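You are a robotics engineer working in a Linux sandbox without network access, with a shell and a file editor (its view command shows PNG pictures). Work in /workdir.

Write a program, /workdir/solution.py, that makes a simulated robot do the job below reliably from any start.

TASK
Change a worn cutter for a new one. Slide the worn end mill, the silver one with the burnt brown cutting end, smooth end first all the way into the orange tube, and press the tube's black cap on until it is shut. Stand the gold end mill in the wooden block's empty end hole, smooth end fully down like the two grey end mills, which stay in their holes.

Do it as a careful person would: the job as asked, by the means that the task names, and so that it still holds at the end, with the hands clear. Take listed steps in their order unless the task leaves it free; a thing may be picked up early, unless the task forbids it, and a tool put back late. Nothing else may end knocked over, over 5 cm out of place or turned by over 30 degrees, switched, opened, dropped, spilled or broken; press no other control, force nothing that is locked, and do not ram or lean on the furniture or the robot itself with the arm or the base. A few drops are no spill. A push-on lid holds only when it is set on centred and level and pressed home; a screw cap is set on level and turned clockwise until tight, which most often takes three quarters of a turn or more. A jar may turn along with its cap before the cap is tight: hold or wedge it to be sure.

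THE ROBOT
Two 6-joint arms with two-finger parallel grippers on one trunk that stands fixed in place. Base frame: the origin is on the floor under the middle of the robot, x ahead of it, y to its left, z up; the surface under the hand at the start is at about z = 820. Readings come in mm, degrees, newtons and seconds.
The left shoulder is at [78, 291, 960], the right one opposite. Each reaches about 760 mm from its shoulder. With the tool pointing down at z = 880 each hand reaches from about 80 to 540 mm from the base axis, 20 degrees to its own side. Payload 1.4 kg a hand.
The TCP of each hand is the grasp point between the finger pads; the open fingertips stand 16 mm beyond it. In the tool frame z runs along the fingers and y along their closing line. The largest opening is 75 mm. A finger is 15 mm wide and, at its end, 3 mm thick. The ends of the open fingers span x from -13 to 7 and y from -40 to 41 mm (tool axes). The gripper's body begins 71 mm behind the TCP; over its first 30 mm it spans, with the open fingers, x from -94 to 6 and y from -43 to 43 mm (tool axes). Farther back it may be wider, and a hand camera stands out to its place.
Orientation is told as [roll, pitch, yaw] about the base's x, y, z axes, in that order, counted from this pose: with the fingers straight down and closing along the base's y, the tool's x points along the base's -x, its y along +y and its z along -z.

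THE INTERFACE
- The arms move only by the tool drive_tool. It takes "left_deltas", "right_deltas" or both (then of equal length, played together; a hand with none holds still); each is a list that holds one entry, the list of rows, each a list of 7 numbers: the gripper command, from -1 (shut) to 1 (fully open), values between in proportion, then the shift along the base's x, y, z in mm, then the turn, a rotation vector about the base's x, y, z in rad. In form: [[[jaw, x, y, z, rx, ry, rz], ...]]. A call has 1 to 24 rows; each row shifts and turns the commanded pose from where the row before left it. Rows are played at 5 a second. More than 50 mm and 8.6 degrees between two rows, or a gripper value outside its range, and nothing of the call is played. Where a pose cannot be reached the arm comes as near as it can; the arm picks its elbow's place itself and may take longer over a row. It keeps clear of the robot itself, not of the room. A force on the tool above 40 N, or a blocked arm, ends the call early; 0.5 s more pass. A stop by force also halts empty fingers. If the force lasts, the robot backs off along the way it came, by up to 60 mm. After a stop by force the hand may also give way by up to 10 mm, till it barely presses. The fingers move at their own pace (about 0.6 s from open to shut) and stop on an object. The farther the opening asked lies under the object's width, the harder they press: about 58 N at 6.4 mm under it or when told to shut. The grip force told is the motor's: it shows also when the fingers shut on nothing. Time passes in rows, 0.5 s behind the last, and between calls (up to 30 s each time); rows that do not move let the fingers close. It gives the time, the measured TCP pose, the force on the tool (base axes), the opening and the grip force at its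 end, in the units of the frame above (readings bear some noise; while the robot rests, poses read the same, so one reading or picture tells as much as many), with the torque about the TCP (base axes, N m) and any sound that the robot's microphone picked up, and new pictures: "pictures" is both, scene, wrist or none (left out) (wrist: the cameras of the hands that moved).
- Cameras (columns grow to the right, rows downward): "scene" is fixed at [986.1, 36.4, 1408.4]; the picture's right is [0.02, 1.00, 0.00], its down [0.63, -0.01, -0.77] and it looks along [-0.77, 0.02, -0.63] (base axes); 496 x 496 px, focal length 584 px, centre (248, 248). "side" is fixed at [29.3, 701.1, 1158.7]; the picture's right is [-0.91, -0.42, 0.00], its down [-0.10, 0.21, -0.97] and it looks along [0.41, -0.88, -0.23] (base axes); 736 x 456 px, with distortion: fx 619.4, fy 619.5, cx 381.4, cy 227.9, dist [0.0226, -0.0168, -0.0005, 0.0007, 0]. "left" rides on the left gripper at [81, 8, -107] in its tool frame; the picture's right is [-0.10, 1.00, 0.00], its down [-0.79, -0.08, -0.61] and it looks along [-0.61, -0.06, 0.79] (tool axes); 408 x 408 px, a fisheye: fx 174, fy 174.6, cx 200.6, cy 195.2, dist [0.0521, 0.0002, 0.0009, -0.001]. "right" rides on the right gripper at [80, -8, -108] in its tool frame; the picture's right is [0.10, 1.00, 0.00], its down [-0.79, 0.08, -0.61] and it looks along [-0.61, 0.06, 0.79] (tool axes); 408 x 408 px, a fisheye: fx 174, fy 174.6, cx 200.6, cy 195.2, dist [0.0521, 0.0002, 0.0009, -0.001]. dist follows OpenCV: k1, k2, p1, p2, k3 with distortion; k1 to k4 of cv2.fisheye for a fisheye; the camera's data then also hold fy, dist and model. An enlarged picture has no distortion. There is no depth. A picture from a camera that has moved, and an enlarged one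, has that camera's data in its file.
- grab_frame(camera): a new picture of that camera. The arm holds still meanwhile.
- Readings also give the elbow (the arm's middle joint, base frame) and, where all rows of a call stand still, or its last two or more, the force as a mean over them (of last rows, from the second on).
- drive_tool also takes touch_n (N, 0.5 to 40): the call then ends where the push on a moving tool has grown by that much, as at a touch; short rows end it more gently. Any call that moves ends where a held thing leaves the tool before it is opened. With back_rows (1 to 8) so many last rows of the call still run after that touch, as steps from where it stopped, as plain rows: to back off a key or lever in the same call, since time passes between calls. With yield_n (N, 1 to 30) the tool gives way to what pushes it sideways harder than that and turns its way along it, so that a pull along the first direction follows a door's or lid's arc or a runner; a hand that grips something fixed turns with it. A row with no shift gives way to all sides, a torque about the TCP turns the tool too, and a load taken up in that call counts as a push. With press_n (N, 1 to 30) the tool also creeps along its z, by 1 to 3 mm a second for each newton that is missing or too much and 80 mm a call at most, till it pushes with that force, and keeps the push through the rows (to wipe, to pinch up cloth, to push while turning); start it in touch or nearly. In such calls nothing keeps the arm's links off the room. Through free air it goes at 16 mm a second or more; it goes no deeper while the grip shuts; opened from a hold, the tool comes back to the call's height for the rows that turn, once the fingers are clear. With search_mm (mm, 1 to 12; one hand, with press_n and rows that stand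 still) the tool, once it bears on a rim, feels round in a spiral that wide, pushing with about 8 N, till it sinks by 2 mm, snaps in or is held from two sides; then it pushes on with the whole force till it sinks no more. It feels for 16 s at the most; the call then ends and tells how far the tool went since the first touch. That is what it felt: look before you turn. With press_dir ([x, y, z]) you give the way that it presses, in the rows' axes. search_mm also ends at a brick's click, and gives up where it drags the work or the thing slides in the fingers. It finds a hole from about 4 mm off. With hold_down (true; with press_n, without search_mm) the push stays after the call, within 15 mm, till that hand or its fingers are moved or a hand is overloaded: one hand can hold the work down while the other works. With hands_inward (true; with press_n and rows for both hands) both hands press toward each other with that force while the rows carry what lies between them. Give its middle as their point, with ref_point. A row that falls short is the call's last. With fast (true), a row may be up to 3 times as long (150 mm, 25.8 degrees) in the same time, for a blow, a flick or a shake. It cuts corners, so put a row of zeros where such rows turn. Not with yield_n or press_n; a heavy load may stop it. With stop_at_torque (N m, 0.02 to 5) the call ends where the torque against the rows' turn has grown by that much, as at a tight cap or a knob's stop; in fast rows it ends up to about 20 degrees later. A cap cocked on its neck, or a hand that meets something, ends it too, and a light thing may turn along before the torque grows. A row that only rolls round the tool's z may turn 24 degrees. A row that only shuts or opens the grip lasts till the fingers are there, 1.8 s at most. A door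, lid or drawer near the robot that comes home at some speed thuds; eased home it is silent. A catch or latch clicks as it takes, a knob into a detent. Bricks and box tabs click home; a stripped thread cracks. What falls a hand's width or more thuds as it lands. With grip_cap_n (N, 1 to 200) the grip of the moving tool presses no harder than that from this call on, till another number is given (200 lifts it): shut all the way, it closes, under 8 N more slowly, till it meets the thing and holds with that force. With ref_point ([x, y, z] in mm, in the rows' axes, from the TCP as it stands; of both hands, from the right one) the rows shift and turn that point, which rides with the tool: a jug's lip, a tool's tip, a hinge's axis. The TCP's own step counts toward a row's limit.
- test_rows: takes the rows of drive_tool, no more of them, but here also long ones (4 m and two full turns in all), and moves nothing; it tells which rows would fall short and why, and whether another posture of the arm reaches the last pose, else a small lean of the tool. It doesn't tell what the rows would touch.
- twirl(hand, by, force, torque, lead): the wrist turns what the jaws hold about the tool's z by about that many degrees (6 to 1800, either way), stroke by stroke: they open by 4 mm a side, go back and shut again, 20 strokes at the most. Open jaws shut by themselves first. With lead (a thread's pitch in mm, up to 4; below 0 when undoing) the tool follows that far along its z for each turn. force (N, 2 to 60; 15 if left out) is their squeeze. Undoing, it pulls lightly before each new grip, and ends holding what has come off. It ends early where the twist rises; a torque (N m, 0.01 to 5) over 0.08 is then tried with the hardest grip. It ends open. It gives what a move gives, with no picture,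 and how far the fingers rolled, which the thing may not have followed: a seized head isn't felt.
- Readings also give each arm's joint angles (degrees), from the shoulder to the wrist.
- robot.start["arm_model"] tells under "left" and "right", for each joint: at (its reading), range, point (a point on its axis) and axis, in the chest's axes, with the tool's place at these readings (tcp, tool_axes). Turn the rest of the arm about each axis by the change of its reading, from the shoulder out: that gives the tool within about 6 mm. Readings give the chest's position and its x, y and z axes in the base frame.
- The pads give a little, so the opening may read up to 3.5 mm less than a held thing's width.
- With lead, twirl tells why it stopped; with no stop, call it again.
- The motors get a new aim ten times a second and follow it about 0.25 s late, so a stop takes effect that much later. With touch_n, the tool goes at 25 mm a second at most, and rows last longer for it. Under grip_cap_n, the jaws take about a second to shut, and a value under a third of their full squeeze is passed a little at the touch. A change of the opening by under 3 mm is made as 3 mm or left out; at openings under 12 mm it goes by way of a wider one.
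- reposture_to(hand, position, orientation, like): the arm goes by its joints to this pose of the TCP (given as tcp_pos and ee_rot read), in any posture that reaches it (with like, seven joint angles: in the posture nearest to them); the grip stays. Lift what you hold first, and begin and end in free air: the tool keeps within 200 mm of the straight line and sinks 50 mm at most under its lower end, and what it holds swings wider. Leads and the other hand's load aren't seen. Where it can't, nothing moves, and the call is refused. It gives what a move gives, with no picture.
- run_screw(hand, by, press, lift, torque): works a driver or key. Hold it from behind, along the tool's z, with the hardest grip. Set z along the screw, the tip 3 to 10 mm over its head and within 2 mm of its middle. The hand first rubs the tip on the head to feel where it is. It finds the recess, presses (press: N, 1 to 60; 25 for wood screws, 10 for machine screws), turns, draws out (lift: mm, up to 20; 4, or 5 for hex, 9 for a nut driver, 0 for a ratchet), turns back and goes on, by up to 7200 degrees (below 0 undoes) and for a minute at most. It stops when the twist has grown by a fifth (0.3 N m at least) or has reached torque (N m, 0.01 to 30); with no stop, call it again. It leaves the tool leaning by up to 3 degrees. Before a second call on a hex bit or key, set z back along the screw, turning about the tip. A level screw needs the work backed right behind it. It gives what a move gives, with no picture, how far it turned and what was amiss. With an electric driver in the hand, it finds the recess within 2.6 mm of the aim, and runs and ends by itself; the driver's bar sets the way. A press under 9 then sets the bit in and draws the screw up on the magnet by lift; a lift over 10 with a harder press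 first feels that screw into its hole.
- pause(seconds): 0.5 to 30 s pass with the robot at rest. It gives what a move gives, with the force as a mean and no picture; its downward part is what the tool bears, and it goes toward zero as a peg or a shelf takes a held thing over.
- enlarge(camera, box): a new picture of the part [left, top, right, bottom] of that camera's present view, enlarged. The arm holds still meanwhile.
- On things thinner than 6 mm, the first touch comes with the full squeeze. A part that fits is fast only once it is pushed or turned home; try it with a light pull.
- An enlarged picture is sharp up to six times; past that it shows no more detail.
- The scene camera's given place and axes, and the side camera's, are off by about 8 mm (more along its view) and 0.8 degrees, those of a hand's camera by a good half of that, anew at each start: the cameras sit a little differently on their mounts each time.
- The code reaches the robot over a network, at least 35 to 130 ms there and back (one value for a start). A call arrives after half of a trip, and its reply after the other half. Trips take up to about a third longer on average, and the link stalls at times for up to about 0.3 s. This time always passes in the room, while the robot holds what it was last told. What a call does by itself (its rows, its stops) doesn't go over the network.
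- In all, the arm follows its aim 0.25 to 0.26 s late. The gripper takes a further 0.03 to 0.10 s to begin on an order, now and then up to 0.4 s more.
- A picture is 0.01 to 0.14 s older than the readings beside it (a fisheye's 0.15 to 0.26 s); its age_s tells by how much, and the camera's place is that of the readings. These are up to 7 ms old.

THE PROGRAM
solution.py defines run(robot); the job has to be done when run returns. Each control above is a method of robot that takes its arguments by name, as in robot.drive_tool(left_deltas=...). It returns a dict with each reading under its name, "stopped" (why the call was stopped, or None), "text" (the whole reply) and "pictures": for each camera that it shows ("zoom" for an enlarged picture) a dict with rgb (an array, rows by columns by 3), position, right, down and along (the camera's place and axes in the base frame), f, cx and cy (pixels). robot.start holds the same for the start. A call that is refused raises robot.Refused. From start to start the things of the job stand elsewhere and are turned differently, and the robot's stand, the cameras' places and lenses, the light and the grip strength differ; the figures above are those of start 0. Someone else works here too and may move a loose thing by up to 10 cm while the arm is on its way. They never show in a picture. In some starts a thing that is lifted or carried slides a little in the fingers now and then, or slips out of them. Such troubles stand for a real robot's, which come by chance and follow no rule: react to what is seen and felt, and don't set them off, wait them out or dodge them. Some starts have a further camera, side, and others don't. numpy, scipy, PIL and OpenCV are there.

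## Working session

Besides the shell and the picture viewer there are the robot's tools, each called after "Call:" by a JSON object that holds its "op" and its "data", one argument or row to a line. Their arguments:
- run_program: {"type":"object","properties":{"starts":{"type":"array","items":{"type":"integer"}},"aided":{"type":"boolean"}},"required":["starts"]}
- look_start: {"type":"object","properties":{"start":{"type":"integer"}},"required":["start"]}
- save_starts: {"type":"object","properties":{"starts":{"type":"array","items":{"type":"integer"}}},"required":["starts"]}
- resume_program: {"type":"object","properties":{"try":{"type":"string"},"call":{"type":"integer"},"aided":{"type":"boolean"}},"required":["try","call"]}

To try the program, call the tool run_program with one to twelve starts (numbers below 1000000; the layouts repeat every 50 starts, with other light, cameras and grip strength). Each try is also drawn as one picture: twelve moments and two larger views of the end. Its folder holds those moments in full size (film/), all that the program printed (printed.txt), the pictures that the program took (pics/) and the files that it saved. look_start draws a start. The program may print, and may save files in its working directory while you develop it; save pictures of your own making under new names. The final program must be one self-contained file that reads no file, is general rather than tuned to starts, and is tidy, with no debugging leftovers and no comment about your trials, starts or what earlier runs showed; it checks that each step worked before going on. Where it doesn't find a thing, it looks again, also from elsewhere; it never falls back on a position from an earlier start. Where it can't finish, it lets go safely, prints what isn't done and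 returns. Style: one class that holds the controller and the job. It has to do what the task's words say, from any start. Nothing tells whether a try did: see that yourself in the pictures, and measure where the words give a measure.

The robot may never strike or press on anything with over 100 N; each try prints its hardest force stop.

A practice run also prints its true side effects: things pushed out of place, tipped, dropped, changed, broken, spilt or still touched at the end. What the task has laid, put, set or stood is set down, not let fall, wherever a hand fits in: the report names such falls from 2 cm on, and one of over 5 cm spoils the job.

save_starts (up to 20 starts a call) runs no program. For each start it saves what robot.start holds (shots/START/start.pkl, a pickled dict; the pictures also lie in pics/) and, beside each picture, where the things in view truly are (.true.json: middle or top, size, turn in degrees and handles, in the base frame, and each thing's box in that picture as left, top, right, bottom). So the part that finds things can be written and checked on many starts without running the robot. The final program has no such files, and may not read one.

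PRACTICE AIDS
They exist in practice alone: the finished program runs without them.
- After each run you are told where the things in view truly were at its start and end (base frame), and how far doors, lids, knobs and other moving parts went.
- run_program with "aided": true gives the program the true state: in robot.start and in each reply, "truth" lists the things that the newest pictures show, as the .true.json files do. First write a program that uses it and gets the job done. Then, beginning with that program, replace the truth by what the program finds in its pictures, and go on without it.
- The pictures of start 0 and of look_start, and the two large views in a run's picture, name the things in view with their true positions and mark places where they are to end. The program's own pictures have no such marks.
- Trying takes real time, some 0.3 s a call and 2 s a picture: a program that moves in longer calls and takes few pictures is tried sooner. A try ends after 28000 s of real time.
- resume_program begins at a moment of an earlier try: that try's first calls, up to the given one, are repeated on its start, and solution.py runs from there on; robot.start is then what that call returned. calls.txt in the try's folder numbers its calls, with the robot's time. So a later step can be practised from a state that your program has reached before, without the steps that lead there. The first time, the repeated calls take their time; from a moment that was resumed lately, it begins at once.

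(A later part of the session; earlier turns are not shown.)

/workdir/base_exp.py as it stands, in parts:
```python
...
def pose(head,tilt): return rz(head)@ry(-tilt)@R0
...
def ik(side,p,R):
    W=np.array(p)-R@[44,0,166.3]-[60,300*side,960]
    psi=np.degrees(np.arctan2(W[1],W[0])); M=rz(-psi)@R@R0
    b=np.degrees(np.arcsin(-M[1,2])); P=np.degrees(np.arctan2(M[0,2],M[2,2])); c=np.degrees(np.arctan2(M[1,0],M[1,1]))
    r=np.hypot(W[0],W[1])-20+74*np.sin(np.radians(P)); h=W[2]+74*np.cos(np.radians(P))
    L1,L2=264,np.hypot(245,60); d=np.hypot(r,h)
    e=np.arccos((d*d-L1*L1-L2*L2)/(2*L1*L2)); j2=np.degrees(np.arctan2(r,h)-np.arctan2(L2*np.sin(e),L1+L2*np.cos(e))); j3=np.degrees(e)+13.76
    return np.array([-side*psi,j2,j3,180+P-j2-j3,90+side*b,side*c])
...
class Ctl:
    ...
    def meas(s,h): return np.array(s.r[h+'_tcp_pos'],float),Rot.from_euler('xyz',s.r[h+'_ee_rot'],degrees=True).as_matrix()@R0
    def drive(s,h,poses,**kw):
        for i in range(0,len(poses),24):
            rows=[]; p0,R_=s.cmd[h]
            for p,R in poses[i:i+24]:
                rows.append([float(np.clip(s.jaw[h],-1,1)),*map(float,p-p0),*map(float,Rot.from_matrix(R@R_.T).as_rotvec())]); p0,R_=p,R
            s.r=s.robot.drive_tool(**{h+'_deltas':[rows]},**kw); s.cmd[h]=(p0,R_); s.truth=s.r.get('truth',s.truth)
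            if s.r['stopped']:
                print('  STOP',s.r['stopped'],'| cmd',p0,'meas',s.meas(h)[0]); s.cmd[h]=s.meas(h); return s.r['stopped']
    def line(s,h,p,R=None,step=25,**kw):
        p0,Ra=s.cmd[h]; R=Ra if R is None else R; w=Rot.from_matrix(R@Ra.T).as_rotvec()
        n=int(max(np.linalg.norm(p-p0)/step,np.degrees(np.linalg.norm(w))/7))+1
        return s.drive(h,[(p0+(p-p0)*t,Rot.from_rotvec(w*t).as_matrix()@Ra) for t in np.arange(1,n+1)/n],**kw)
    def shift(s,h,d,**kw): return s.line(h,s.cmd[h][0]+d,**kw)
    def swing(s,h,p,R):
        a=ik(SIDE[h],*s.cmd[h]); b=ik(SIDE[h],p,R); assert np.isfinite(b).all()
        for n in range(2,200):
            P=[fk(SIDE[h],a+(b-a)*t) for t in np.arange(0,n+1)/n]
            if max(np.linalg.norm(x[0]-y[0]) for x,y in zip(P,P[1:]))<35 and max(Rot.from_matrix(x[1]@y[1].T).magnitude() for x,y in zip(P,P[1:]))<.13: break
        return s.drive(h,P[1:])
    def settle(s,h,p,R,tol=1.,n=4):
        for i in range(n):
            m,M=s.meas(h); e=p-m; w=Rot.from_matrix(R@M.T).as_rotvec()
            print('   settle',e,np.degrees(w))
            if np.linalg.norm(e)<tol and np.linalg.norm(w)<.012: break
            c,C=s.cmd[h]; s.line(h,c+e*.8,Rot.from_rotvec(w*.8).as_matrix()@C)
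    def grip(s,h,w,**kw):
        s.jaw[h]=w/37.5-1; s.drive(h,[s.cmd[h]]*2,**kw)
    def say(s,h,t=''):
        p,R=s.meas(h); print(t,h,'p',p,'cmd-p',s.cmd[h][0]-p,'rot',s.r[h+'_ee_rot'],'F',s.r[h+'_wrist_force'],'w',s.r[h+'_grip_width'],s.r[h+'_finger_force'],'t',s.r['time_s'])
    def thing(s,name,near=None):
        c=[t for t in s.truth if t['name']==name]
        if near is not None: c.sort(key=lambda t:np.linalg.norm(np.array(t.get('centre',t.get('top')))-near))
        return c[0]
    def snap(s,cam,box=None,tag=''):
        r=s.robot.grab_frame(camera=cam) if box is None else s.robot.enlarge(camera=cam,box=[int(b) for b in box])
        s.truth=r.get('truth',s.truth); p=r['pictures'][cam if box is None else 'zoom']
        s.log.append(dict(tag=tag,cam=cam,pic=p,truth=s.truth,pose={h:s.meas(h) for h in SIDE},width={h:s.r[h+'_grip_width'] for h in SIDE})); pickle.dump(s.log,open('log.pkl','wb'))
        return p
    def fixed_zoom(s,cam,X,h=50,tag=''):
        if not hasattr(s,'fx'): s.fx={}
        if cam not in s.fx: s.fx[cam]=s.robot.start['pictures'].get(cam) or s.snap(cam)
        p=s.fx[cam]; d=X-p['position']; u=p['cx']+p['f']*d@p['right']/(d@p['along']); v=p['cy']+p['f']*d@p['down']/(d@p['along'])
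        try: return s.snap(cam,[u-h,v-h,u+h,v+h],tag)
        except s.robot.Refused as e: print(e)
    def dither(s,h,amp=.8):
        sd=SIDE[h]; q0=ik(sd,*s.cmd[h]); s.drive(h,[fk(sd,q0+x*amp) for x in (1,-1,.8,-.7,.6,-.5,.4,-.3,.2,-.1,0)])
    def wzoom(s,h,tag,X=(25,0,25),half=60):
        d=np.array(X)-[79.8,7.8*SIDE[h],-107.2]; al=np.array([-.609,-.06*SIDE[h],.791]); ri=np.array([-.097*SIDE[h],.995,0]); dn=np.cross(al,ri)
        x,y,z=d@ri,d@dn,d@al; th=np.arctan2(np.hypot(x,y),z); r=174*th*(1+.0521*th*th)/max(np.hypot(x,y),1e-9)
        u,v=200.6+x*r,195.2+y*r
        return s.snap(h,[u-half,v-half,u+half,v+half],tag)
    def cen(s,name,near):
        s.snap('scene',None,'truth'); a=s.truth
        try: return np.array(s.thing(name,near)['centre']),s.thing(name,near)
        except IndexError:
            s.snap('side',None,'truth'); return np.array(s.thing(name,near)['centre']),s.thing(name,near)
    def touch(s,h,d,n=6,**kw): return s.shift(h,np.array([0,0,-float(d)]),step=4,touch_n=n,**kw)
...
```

Call:
{"op": "run_program", "data": {
  "starts": [3],
  "aided": true
}}

```text
start 3: the program crashed; ended at 83 s after 81 calls; force stops 0; side effects: tube tipped; tube was pushed out of place; tube/cap is still touched; picture: runs/008_start3/film.png
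truly, at the start (base frame, mm): worn 12 mm end mill middle [344.0, 100.0, 826.0], turned -90.0 degrees; tube top [398.0, -117.0, 824.0], turned -130.0 degrees; end mill tube middle [398.0, -117.0, 866.0], turned -130.0 degrees; 12 mm end mill middle [459.0, 150.0, 826.0], turned -90.0 degrees; fourth block hole top [620.0, 63.0, 828.0], turned -90.0 degrees; tube cap middle [360.0, 10.0, 829.0], turned -90.0 degrees; 12 mm end mill middle [620.0, 177.0, 869.0], turned -90.0 degrees; 12 mm end mill middle [620.0, 101.0, 869.0], turned -50.0 degrees; end mill block middle [620.0, 120.0, 838.0], turned -90.0 degrees; collet nut middle [620.0, 320.0, 927.0], turned -90.0 degrees; collet middle [626.0, -140.0, 844.0], turned -90.0 degrees; collet middle [626.0, -192.0, 844.0], turned -90.0 degrees; collet middle [626.0, -244.0, 844.0], turned -90.0 degrees; tool holder middle [449.0, 511.0, 1082.0], turned -90.0 degrees; collet chuck middle [620.0, 320.0, 882.0], turned -90.0 degrees; collet tray middle [650.0, -190.0, 829.0], turned -88.0 degrees
truly, at the end (base frame, mm): worn 12 mm end mill middle [462.0, -106.0, 829.0], turned -80.0 degrees; tube top [420.0, -119.0, 832.0], turned -70.0 degrees; end mill tube middle [460.0, -106.0, 832.0], turned -70.0 degrees; 12 mm end mill middle [459.0, 150.0, 826.0], turned -90.0 degrees; fourth block hole top [620.0, 63.0, 828.0], turned -90.0 degrees; tube cap middle [365.0, 13.0, 978.0], turned -92.0 degrees; 12 mm end mill middle [620.0, 101.0, 869.0], turned -50.0 degrees; end mill block middle [620.0, 120.0, 838.0], turned -90.0 degrees; 12 mm end mill middle [620.0, 177.0, 869.0], turned -90.0 degrees; collet middle [626.0, -140.0, 844.0], turned -90.0 degrees; collet middle [626.0, -192.0, 844.0], turned -90.0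 degrees; collet middle [676.0, -140.0, 844.0], turned -90.0 degrees; collet tray middle [650.0, -190.0, 829.0], turned -88.0 degrees; collet middle [626.0, -244.0, 844.0], turned -90.0 degrees; collet nut middle [620.0, 320.0, 927.0], turned -90.0 degrees; collet chuck middle [620.0, 320.0, 882.0], turned -90.0 degrees
truly, parts that move: measure button slides from 0 (shut) to 4 (open) mm: -0 at the start, -0 to -0 on the way, -0 at the end; runout button slides from 0 (shut) to 4 (open) mm: -0 at the start, -0 to -0 on the way, -0 at the end
.   -3.5] 3
worn over 30 err [ 2.  -1.   0.5] 3
worn over 30 err [ 0.   1.  -1.5] 3
worn over 10 err [ -1.    1.  -20.5] 3
worn over 10 err [ 0.  -1.   0.5] 3
in tube left p [ 393.1 -117.9  932.1] cmd-p [ -2.9   2.1 -12.1] rot [-0.5, -72.1, -50.2] F [-1.5, 0.9, 2.9] w 10.8 53.7 t 65.1
{'name': 'worn 12 mm end mill', 'centre': [405.0, -124.0, 891.0], 'size': [12.0, 12.0, 83.0], 'yaw': 53.0, 'tilt': 2, 'foot_top_z': [849.0, 933.0]} {'name': 'end mill tube', 'centre': [404.0, -124.0, 866.0], 'size': [24.0, 24.0, 92.0], 'yaw': -134.0, 'tilt': 0, 'foot_top_z': [820.0, 912.0]}
p_width: 74.9
right_finger_force: 0.0
right_joint angles: [-30.1, -14.1, 0.0, 104.2, 80.1, 90.2, -0.2]
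right_elbow: [22.1, -278.1, 1216.2]
left joints allow a turn about the tool's z of: [120.0, -110.0]
chest position: [0.1, 0.1, 960.0]
chest axes: [[1.0, 0.0, 0.0], [0.0, 1.0, 0.0], [0.0, 0.0, 1.0]]
{'name': 'worn 12 mm end mill', 'centre': [462.0, -106.0, 829.0], 'size': [12.0, 12.0, 83.0], 'yaw': -76.0, 'tilt': 91, 'foot_top_z': [822.0, 836.0]} {'name': 'end mill tube', 'centre': [460.0, -106.0, 832.0], 'size': [24.0, 24.0, 92.0], 'yaw': -70.0, 'tilt': 91, 'foot_top_z': [815.0, 848.0]}
   settle [-0.5  2.  -5.4] [0.7 0.6 0.1]
   settle [-0.8  0.7 -0.6] [ 0.4  0.3 -0.1]
  STOP stopped in row 14 (left hand): the force on the tool changed by as much as was asked; the commanded pose now lies on the row's line, as far along as the tool got | cmd [359.6  11.6 814.7] meas [360.8   9.6 841. ]
cap gripped left p [358.9  11.6 841.3] cmd-p [ 1.9 -2.   4.7] rot [-0.1, -19.6, -43.7] F [-0.1, -1.0, -0.5] w 30.7 26.4 t 81.1
solution.py:17: RuntimeWarning: invalid value encountered in arccos
  e=np.arccos((d*d-L1*L1-L2*L2)/(2*L1*L2)); j2=np.degrees(np.arctan2(r,h)-np.arctan2(L2*np.sin(e),L1+L2*np.cos(e))); j3=np.degrees(e)+13.76
Traceback (most recent call last):
  File "solution.py", line 127, in run
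    c.over(h,'tube cap',T,R,'cap over',9,(25,8))
    ~~~~~~^^^^^^^^^^^^^^^^^^^^^^^^^^^^^^^^^^^^^^
  File "solution.py", line 102, in over
    s.swing(h,P,R); s.dither(h)
    ~~~~~~~^^^^^^^
  File "solution.py", line 43, in swing
    a=ik(SIDE[h],*s.cmd[h]); b=ik(SIDE[h],p,R); assert np.isfinite(b).all()
                                                       ~~~~~~~~~~~~~~~~~~^^
AssertionError
```

```bash
cd /workdir; cut -c1-220 runs/008_start3/printed.txt | head -30; cat > lg.py <<'E'
import pickle,sys,re
from PIL import Image, ImageDraw
def show(runs,pat,out='a.png',cols=4,size=450,cam=None):
    ims=[]
    for r in runs:
        for i,e in enumerate(pickle.load(open(f'runs/{r}/log.pkl','rb'))):
            if re.search(pat,e['tag']+' '+e['cam']) and e['tag']!='truth':
                im=Image.fromarray(e['pic']['rgb']); 
                if im.width>im.height: im=im.crop(((im.width-im.height)//2,0,(im.width+im.height)//2,im.height))
                im=im.resize((size,size),Image.LANCZOS); ImageDraw.Draw(im).text((3,3),f"{r} {i} {e['tag']} {e['cam']} f{e['pic']['f']:.0f}",fill=(255,255,0)); ims.append(im)
    W=Image.new('RGB',(size*cols,size*((len(ims)+cols-1)//cols)))
    for k,i in enumerate(ims): W.paste(i,(size*(k%cols),size*(k//cols)))
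    W.save(out)
if __name__=='__main__': show(sys.argv[4:],sys.argv[1],'a.png',int(sys.argv[2]),int(sys.argv[3]))
E
python3 lg.py '^(?!bg)' 5 390 008_start3
```

```text
   settle [-1.6  1.6 -4.4] [ 0.4  0.2 -0.1]
   settle [ 0.3 -0.5 -0.2] [ 0.3  0.1 -0.1]
  STOP stopped in row 12 (left hand): the force on the tool changed by as much as was asked; the commanded pose now lies on the row's line, as far along as the tool got | cmd [342.7 101.3 807.5] meas [341.7 100.9 839.2]
  STOP stopped in row 12 (left hand): the force on the tool changed by as much as was asked; the commanded pose now lies on the row's line, as far along as the tool got | cmd [384.  215.  814.1] meas [384.8 215.1 838.4]
   settle [-2.   0.1 -5.2] [-0.5  0.9  0.8]
   settle [0.3 0.3 0.9] [-0.1  0.1  0.3]
  STOP stopped in row 10 (left hand): the force on the tool changed by as much as was asked; the commanded pose now lies on the row's line, as far along as the tool got | cmd [389.7 248.5 807.8] meas [389.3 248.2 837.4]
B gripped left p [389.2 248.  837.5] cmd-p [ 0.1  0.2 -0.1] rot [0.3, 20.9, 79.3] F [0.3, 0.5, 0.5] w 11.0 54.3 t 33.2
worn over 30 err [  6.  -18.   -3.5] 3
worn over 30 err [ 2.  -1.   0.5] 3
worn over 30 err [ 0.   1.  -1.5] 3
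worn over 10 err [ -1.    1.  -20.5] 3
worn over 10 err [ 0.  -1.   0.5] 3
in tube left p [ 393.1 -117.9  932.1] cmd-p [ -2.9   2.1 -12.1] rot [-0.5, -72.1, -50.2] F [-1.5, 0.9, 2.9] w 10.8 53.7 t 65.1
{'name': 'worn 12 mm end mill', 'centre': [405.0, -124.0, 891.0], 'size': [12.0, 12.0, 83.0], 'yaw': 53.0, 'tilt': 2, 'foot_top_z': [849.0, 933.0]} {'name': 'end mill tube', 'centre': [404.0, -124.0, 866.0], 'size': [24.
p_width: 74.9
right_finger_force: 0.0
right_joint angles: [-30.1, -14.1, 0.0, 104.2, 80.1, 90.2, -0.2]
right_elbow: [22.1, -278.1, 1216.2]
left joints allow a turn about the tool's z of: [120.0, -110.0]
chest position: [0.1, 0.1, 960.0]
chest axes: [[1.0, 0.0, 0.0], [0.0, 1.0, 0.0], [0.0, 0.0, 1.0]]
{'name': 'worn 12 mm end mill', 'centre': [462.0, -106.0, 829.0], 'size': [12.0, 12.0, 83.0], 'yaw': -76.0, 'tilt': 91, 'foot_top_z': [822.0, 836.0]} {'name': 'end mill tube', 'centre': [460.0, -106.0, 832.0], 'size': [2
   settle [-0.5  2.  -5.4] [0.7 0.6 0.1]
   settle [-0.8  0.7 -0.6] [ 0.4  0.3 -0.1]
  STOP stopped in row 14 (left hand): the force on the tool changed by as much as was asked; the commanded pose now lies on the row's line, as far along as the tool got | cmd [359.6  11.6 814.7] meas [360.8   9.6 841. ]
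cap gripped left p [358.9  11.6 841.3] cmd-p [ 1.9 -2.   4.7] rot [-0.1, -19.6, -43.7] F [-0.1, -1.0, -0.5] w 30.7 26.4 t 81.1
solution.py:17: RuntimeWarning: invalid value encountered in arccos
  e=np.arccos((d*d-L1*L1-L2*L2)/(2*L1*L2)); j2=np.degrees(np.arctan2(r,h)-np.arctan2(L2*np.sin(e),L1+L2*np.cos(e))); j3=np.degrees(e)+13.76
Traceback (most recent call last):
```

View /workdir/a.png

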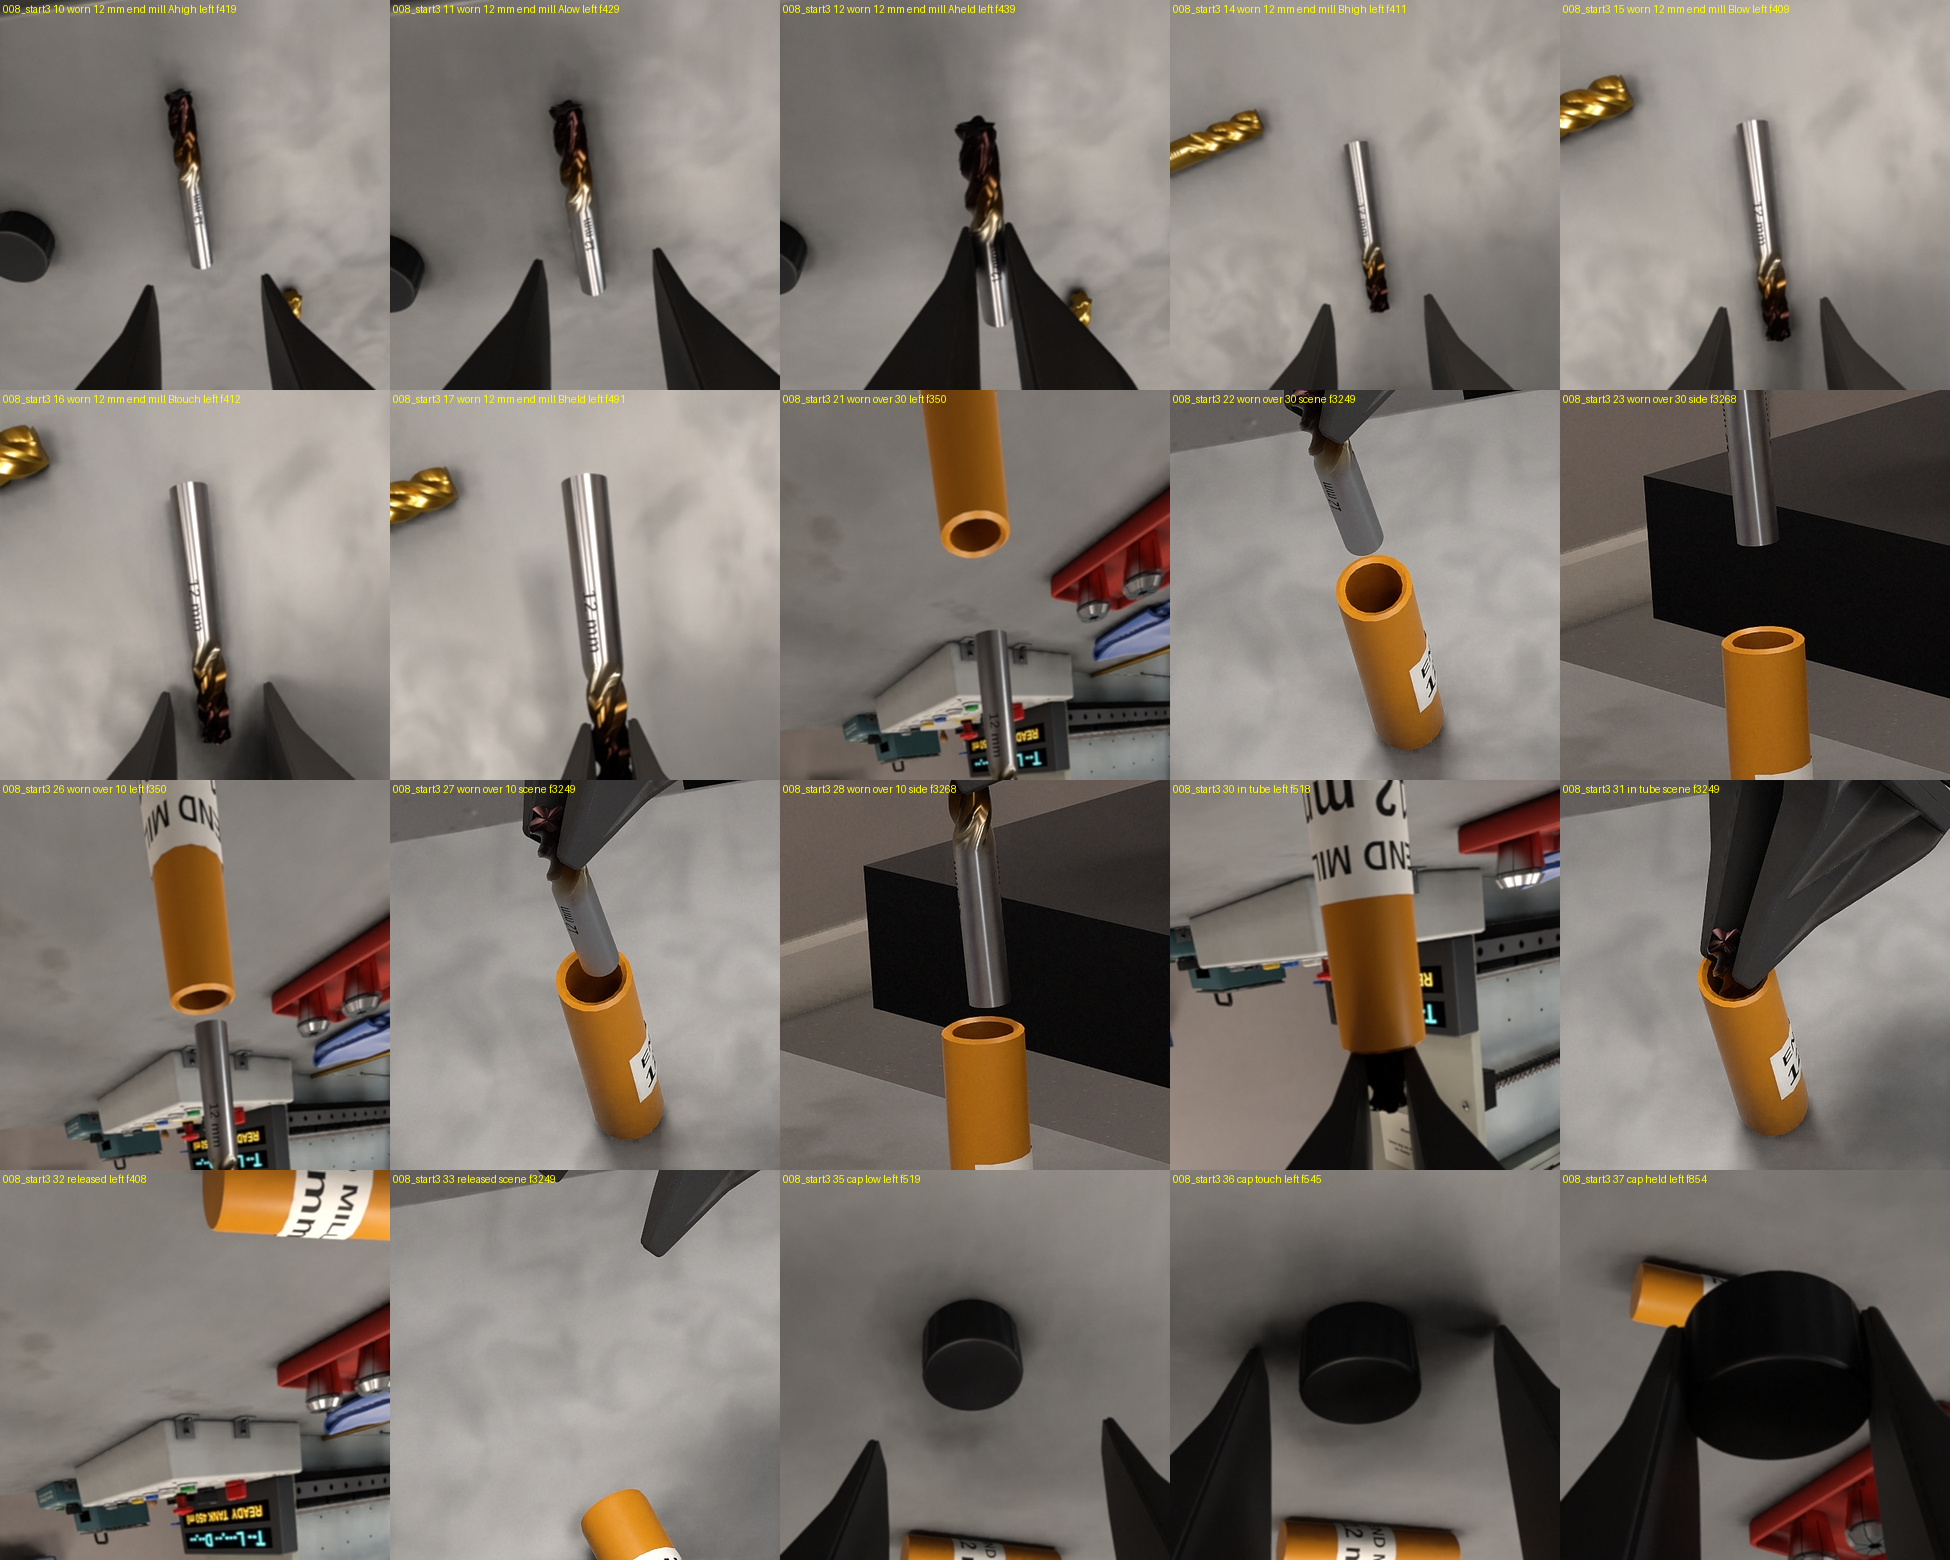

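```bash
cd /workdir; ls runs/008_start3/film; sed -n 55,72p runs/008_start3/calls.txt
```

```text
00_0s.png
01_11s.png
02_19s.png
03_27s.png
04_41s.png
05_44s.png
06_51s.png
07_55s.png
08_64s.png
09_69s.png
10_77s.png
11_83s.png
55 58.5 s drive_tool
56 58.5 s grab_frame
57 58.6 s enlarge
58 58.7 s enlarge
59 58.8 s enlarge
60 64.2 s drive_tool
61 65.1 s drive_tool
62 65.2 s grab_frame
63 65.3 s enlarge
64 65.4 s enlarge
65 67.0 s drive_tool
66 67.8 s drive_tool
67 68.9 s drive_tool
68 69.0 s enlarge
69 69.0 s enlarge
70 69.1 s grab_frame
71 71.1 s drive_tool
72 72.7 s drive_tool
```

View /workdir/runs/008_start3/film.png

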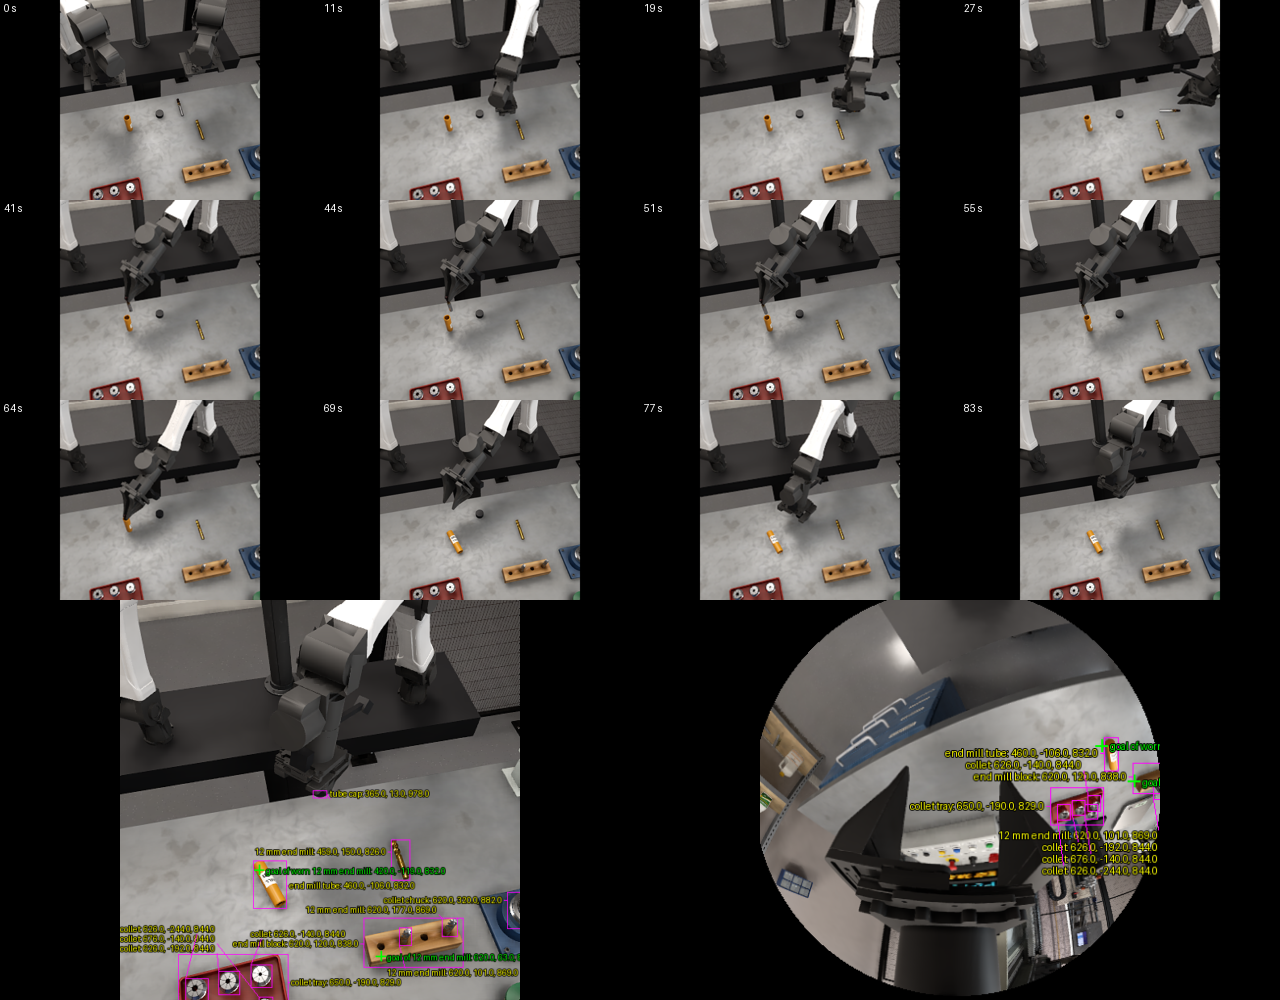

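```bash
cd /workdir; cat base_exp.py > solution.py; cat >> solution.py <<'E'
def run(robot):
    c=Ctl(robot); h='left'; c.jaw[h]=-1; T=np.array([404,-124,912.])
    c.fx={'scene':c.snap('scene',None,'truth'),'side':c.snap('side',None,'truth')}
    for w in (14,20,28,40):
        c.grip(h,w); c.say(h,str(w)); c.fixed_zoom('side',T,42,f'open {w}'); print(c.cen('worn 12 mm end mill',T)[1],'\n',c.thing('end mill tube'))
E
```

```text
(no output)
```

Call:
{"op": "resume_program", "data": {
  "try": "008_start3",
  "call": 61,
  "aided": true
}}

```text
start 3: the program ran to its end; ended at 71 s after 14 calls; force stops 0; side effects: none; picture: runs/009_start3/film.png
truly, at the start (base frame, mm): worn 12 mm end mill middle [344.0, 100.0, 826.0], turned -90.0 degrees; tube top [398.0, -117.0, 824.0], turned -130.0 degrees; end mill tube middle [398.0, -117.0, 866.0], turned -130.0 degrees; 12 mm end mill middle [459.0, 150.0, 826.0], turned -90.0 degrees; fourth block hole top [620.0, 63.0, 828.0], turned -90.0 degrees; tube cap middle [360.0, 10.0, 829.0], turned -90.0 degrees; 12 mm end mill middle [620.0, 177.0, 869.0], turned -90.0 degrees; 12 mm end mill middle [620.0, 101.0, 869.0], turned -50.0 degrees; end mill block middle [620.0, 120.0, 838.0], turned -90.0 degrees; collet nut middle [620.0, 320.0, 927.0], turned -90.0 degrees; collet middle [626.0, -140.0, 844.0], turned -90.0 degrees; collet middle [626.0, -192.0, 844.0], turned -90.0 degrees; collet middle [626.0, -244.0, 844.0], turned -90.0 degrees; tool holder middle [449.0, 511.0, 1082.0], turned -90.0 degrees; collet chuck middle [620.0, 320.0, 882.0], turned -90.0 degrees; collet tray middle [650.0, -190.0, 829.0], turned -88.0 degrees
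truly, at the end (base frame, mm): worn 12 mm end mill middle [407.0, -126.0, 865.0], turned 54.0 degrees; tube top [405.0, -125.0, 824.0], turned -136.0 degrees; end mill tube middle [405.0, -125.0, 866.0], turned -136.0 degrees; 12 mm end mill middle [459.0, 150.0, 826.0], turned -90.0 degrees; fourth block hole top [620.0, 63.0, 828.0], turned -90.0 degrees; tube cap middle [360.0, 10.0, 829.0], turned -90.0 degrees; collet middle [626.0, -140.0, 844.0], turned -90.0 degrees; collet middle [626.0, -192.0, 844.0], turned -90.0 degrees; collet middle [626.0, -244.0, 844.0], turned -90.0 degrees; collet tray middle [650.0, -190.0, 829.0], turned -88.0 degrees; collet middle [676.0, -140.0, 844.0], turned -90.0 degrees; 12 mm end mill middle [620.0, 101.0, 869.0], turned -50.0 degrees; end mill block middle [620.0, 120.0, 838.0], turned -90.0 degrees; 12 mm end mill middle [620.0, 177.0, 869.0], turned -90.0 degrees; cooling sleeve middle [776.0, -195.0, 845.0], turned -90.0 degrees; measure button middle [625.0, -485.0, 901.0], slid to -0.0 (shut 0.0, open 4.0)
truly, parts that move: measure button slides from 0 (shut) to 4 (open) mm: -0 at the start, -0 to -0 on the way, -0 at the end; runout button slides from 0 (shut) to 4 (open) mm: -0 at the start, -0 to -0 on the way, -0 at the end
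14 left p [ 393.7 -119.3  936. ] cmd-p [-0.6  1.7 -3.7] rot [-0.4, -73.0, -50.4] F [-0.9, 0.6, 0.8] w 13.9 0.0 t 66.6
{'name': 'worn 12 mm end mill', 'centre': [407.0, -126.0, 865.0], 'size': [12.0, 12.0, 83.0], 'yaw': 54.0, 'tilt': 0, 'foot_top_z': [824.0, 907.0]} 
 {'name': 'end mill tube', 'centre': [405.0, -125.0, 866.0], 'size': [24.0, 24.0, 92.0], 'yaw': -136.0, 'tilt': 0, 'foot_top_z': [820.0, 912.0]}
20 left p [ 393.7 -119.3  936. ] cmd-p [-0.6  1.7 -3.7] rot [-0.3, -72.9, -50.4] F [-0.8, -0.2, -0.1] w 19.9 0.0 t 67.9
{'name': 'worn 12 mm end mill', 'centre': [407.0, -126.0, 865.0], 'size': [12.0, 12.0, 83.0], 'yaw': 54.0, 'tilt': 0, 'foot_top_z': [824.0, 907.0]} 
 {'name': 'end mill tube', 'centre': [405.0, -125.0, 866.0], 'size': [24.0, 24.0, 92.0], 'yaw': -136.0, 'tilt': 0, 'foot_top_z': [820.0, 912.0]}
28 left p [ 393.7 -119.3  935.9] cmd-p [-0.6  1.7 -3.6] rot [-0.3, -72.9, -50.4] F [0.8, -0.2, 0.6] w 27.8 0.1 t 69.2
{'name': 'worn 12 mm end mill', 'centre': [407.0, -126.0, 865.0], 'size': [12.0, 12.0, 83.0], 'yaw': 54.0, 'tilt': 0, 'foot_top_z': [824.0, 907.0]} 
 {'name': 'end mill tube', 'centre': [405.0, -125.0, 866.0], 'size': [24.0, 24.0, 92.0], 'yaw': -136.0, 'tilt': 0, 'foot_top_z': [820.0, 912.0]}
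40 left p [ 393.7 -119.3  935.9] cmd-p [-0.6  1.7 -3.6] rot [-0.3, -72.9, -50.4] F [-0.4, 0.7, 0.4] w 39.8 0.1 t 70.6
{'name': 'worn 12 mm end mill', 'centre': [407.0, -126.0, 865.0], 'size': [12.0, 12.0, 83.0], 'yaw': 54.0, 'tilt': 0, 'foot_top_z': [824.0, 907.0]} 
 {'name': 'end mill tube', 'centre': [405.0, -125.0, 866.0], 'size': [24.0, 24.0, 92.0], 'yaw': -136.0, 'tilt': 0, 'foot_top_z': [820.0, 912.0]}
```

```bash
cd /workdir; tail -3 runs/009_start3/calls.txt; cat base_exp.py > solution.py; cat >> solution.py <<'E'
def run(robot):
    c=Ctl(robot); h='left'; 
    c.fx={'scene':c.snap('scene',None,'truth'),'side':c.snap('side',None,'truth')}
    c.shift(h,np.array([0,0,70.]))
    K=np.array([360,10,829.]); T=c.cen('end mill tube',K)[0]+[0,0,46]; print(T)
    R=pose(-50,30); c.jaw[h]=.7
    c.swing(h,K+[0,0,170],R); c.line(h,K+[0,0,50]); c.settle(h,K+[0,0,50],R,2,2); c.wzoom(h,'cap low',(10,0,40)); c.touch(h,60); c.wzoom(h,'cap touch',(0,0,10)); c.shift(h,np.array([0,0,5.])); c.grip(h,0,grip_cap_n=30); c.grip(h,0); c.say(h,'cap gripped'); c.fixed_zoom('side',K,42,'cap gripped')
    c.shift(h,np.array([0,0,150.])); c.wzoom(h,'cap held',(0,0,10),40)
    print(ik(1,T+[0,0,60],R))
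    c.swing(h,T+[0,0,45],R); c.dither(h)
    for hh in (20,6):
        for i in range(4):
            C,t=c.cen('tube cap',T); e=T+[0,0,hh+9]-C; print(hh,'err',e,t['tilt'])
            if np.abs(e).max()<1.1: break
            c.shift(h,e); c.dither(h,.6)
        c.wzoom(h,f'cap over {hh}',(10,0,25),50)
        for cam in ('scene','side'): c.fixed_zoom(cam,T+[0,0,15],42,f'cap over {hh}')
    def tell(t): c.say(h,t); print('   ',c.cen('tube cap',T)[1],'\n   ',c.thing('end mill tube')); c.fixed_zoom('side',T,42,t)
    c.touch(h,40,6); tell('cap touch'); c.wzoom(h,f'cap touch',(10,0,25),50)
    for n in (10,20,30):
        c.drive(h,[c.cmd[h]]*10,press_n=n,press_dir=[0,0,-1]); print(c.r['text'][-500:].split('chest axes')[-1]); c.cmd[h]=c.meas(h); tell(f'pressed {n}')
    c.grip(h,36); tell('open'); c.grip(h,60); c.shift(h,np.array([0,0,80.])); tell('done')
E
```

```text
73 70.6 s drive_tool
74 70.6 s enlarge
75 70.7 s grab_frame
```

Call:
{"op": "resume_program", "data": {
  "try": "009_start3",
  "call": 73,
  "aided": true
}}

```text
start 3: the program ran to its end; ended at 127 s after 65 calls; force stops 0; side effects: tube tipped; tube was pushed out of place; picture: runs/010_start3/film.png
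truly, at the start (base frame, mm): worn 12 mm end mill middle [344.0, 100.0, 826.0], turned -90.0 degrees; tube top [398.0, -117.0, 824.0], turned -130.0 degrees; end mill tube middle [398.0, -117.0, 866.0], turned -130.0 degrees; 12 mm end mill middle [459.0, 150.0, 826.0], turned -90.0 degrees; fourth block hole top [620.0, 63.0, 828.0], turned -90.0 degrees; tube cap middle [360.0, 10.0, 829.0], turned -90.0 degrees; 12 mm end mill middle [620.0, 177.0, 869.0], turned -90.0 degrees; 12 mm end mill middle [620.0, 101.0, 869.0], turned -50.0 degrees; end mill block middle [620.0, 120.0, 838.0], turned -90.0 degrees; collet nut middle [620.0, 320.0, 927.0], turned -90.0 degrees; collet middle [626.0, -140.0, 844.0], turned -90.0 degrees; collet middle [626.0, -192.0, 844.0], turned -90.0 degrees; collet middle [626.0, -244.0, 844.0], turned -90.0 degrees; tool holder middle [449.0, 511.0, 1082.0], turned -90.0 degrees; collet chuck middle [620.0, 320.0, 882.0], turned -90.0 degrees; collet tray middle [650.0, -190.0, 829.0], turned -88.0 degrees
truly, at the end (base frame, mm): worn 12 mm end mill middle [392.0, -111.0, 831.0], turned 39.0 degrees; tube top [366.0, -78.0, 832.0], turned -141.0 degrees; end mill tube middle [392.0, -111.0, 833.0], turned -141.0 degrees; 12 mm end mill middle [459.0, 150.0, 826.0], turned -90.0 degrees; fourth block hole top [620.0, 63.0, 828.0], turned -90.0 degrees; tube cap middle [419.0, -146.0, 836.0], turned -140.0 degrees; collet middle [626.0, -140.0, 844.0], turned -90.0 degrees; collet middle [626.0, -192.0, 844.0], turned -90.0 degrees; collet middle [626.0, -244.0, 844.0], turned -90.0 degrees; collet tray middle [650.0, -190.0, 829.0], turned -88.0 degrees; collet middle [676.0, -140.0, 844.0], turned -90.0 degrees; 12 mm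 end mill middle [620.0, 101.0, 869.0], turned -50.0 degrees; end mill block middle [620.0, 120.0, 838.0], turned -90.0 degrees; 12 mm end mill middle [620.0, 177.0, 869.0], turned -90.0 degrees; cooling sleeve middle [776.0, -195.0, 845.0], turned -90.0 degrees; measure button middle [625.0, -485.0, 901.0], slid to -0.0 (shut 0.0, open 4.0)
truly, parts that move: measure button slides from 0 (shut) to 4 (open) mm: -0 at the start, -0 to -0 on the way, -0 at the end
size': [32.0, 32.0, 18.0], 'yaw': -90.0, 'tilt': 2, 'foot_top_z': [915.0, 934.0]} 
    {'name': 'end mill tube', 'centre': [405.0, -125.0, 866.0], 'size': [24.0, 24.0, 92.0], 'yaw': -136.0, 'tilt': 0, 'foot_top_z': [820.0, 912.0]}
: [[1.0, 0.0, 0.0001], [0.0, 1.0, 0.0], [-0.0001, 0.0, 1.0]]
pressed 10 left p [ 405.5 -133.8  922.6] cmd-p [0. 0. 0.] rot [-0.1, -32.0, -50.2] F [4.2, -5.4, 5.2] w 30.7 27.2 t 117.0
    {'name': 'tube cap', 'centre': [409.0, -131.0, 909.0], 'size': [32.0, 32.0, 18.0], 'yaw': -90.0, 'tilt': 2, 'foot_top_z': [899.0, 918.0]} 
    {'name': 'end mill tube', 'centre': [407.0, -129.0, 867.0], 'size': [24.0, 24.0, 92.0], 'yaw': -136.0, 'tilt': 5, 'foot_top_z': [820.0, 914.0]}
: [[1.0, 0.0, 0.0001], [0.0, 1.0, 0.0], [-0.0001, 0.0, 1.0]]
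pressed 20 left p [ 426.2 -159.7  915.2] cmd-p [0. 0. 0.] rot [-0.4, -41.5, -49.9] F [2.4, -3.9, 9.5] w 30.7 26.7 t 119.9
    {'name': 'tube cap', 'centre': [430.0, -157.0, 903.0], 'size': [32.0, 32.0, 18.0], 'yaw': -94.0, 'tilt': 17, 'foot_top_z': [888.0, 918.0]} 
    {'name': 'end mill tube', 'centre': [419.0, -143.0, 866.0], 'size': [24.0, 24.0, 92.0], 'yaw': -137.0, 'tilt': 26, 'foot_top_z': [819.0, 913.0]}
: [[1.0, 0.0, 0.0002], [0.0, 1.0, -0.0001], [-0.0002, 0.0001, 1.0]]
pressed 30 left p [ 418.  -150.   842.9] cmd-p [0. 0. 0.] rot [-0.2, -36.8, -50.1] F [2.6, -2.6, 10.3] w 30.7 26.1 t 122.6
    {'name': 'tube cap', 'centre': [420.0, -144.0, 836.0], 'size': [32.0, 32.0, 18.0], 'yaw': -136.0, 'tilt': 84, 'foot_top_z': [813.0, 859.0]} 
    {'name': 'end mill tube', 'centre': [393.0, -110.0, 834.0], 'size': [24.0, 24.0, 92.0], 'yaw': -142.0, 'tilt': 87, 'foot_top_z': [819.0, 849.0]}
open left p [ 417.8 -149.8  842.4] cmd-p [ 0.2 -0.2  0.5] rot [-0.2, -36.7, -50.1] F [-0.1, -0.5, 9.2] w 35.8 0.1 t 123.8
    {'name': 'tube cap', 'centre': [419.0, -146.0, 836.0], 'size': [32.0, 32.0, 18.0], 'yaw': -140.0, 'tilt': 88, 'foot_top_z': [813.0, 858.0]} 
    {'name': 'end mill tube', 'centre': [392.0, -111.0, 833.0], 'size': [24.0, 24.0, 92.0], 'yaw': -141.0, 'tilt': 88, 'foot_top_z': [818.0, 849.0]}
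done left p [ 401.5 -123.5  863.3] cmd-p [ 16.5 -26.5  59.6] rot [0.2, -27.9, -49.6] F [-3.1, 5.1, -2.7] w 59.8 0.0 t 126.5
    {'name': 'tube cap', 'centre': [419.0, -146.0, 836.0], 'size': [32.0, 32.0, 18.0], 'yaw': -140.0, 'tilt': 88, 'foot_top_z': [813.0, 858.0]} 
    {'name': 'end mill tube', 'centre': [392.0, -111.0, 833.0], 'size': [24.0, 24.0, 92.0], 'yaw': -141.0, 'tilt': 88, 'foot_top_z': [818.0, 849.0]}
```

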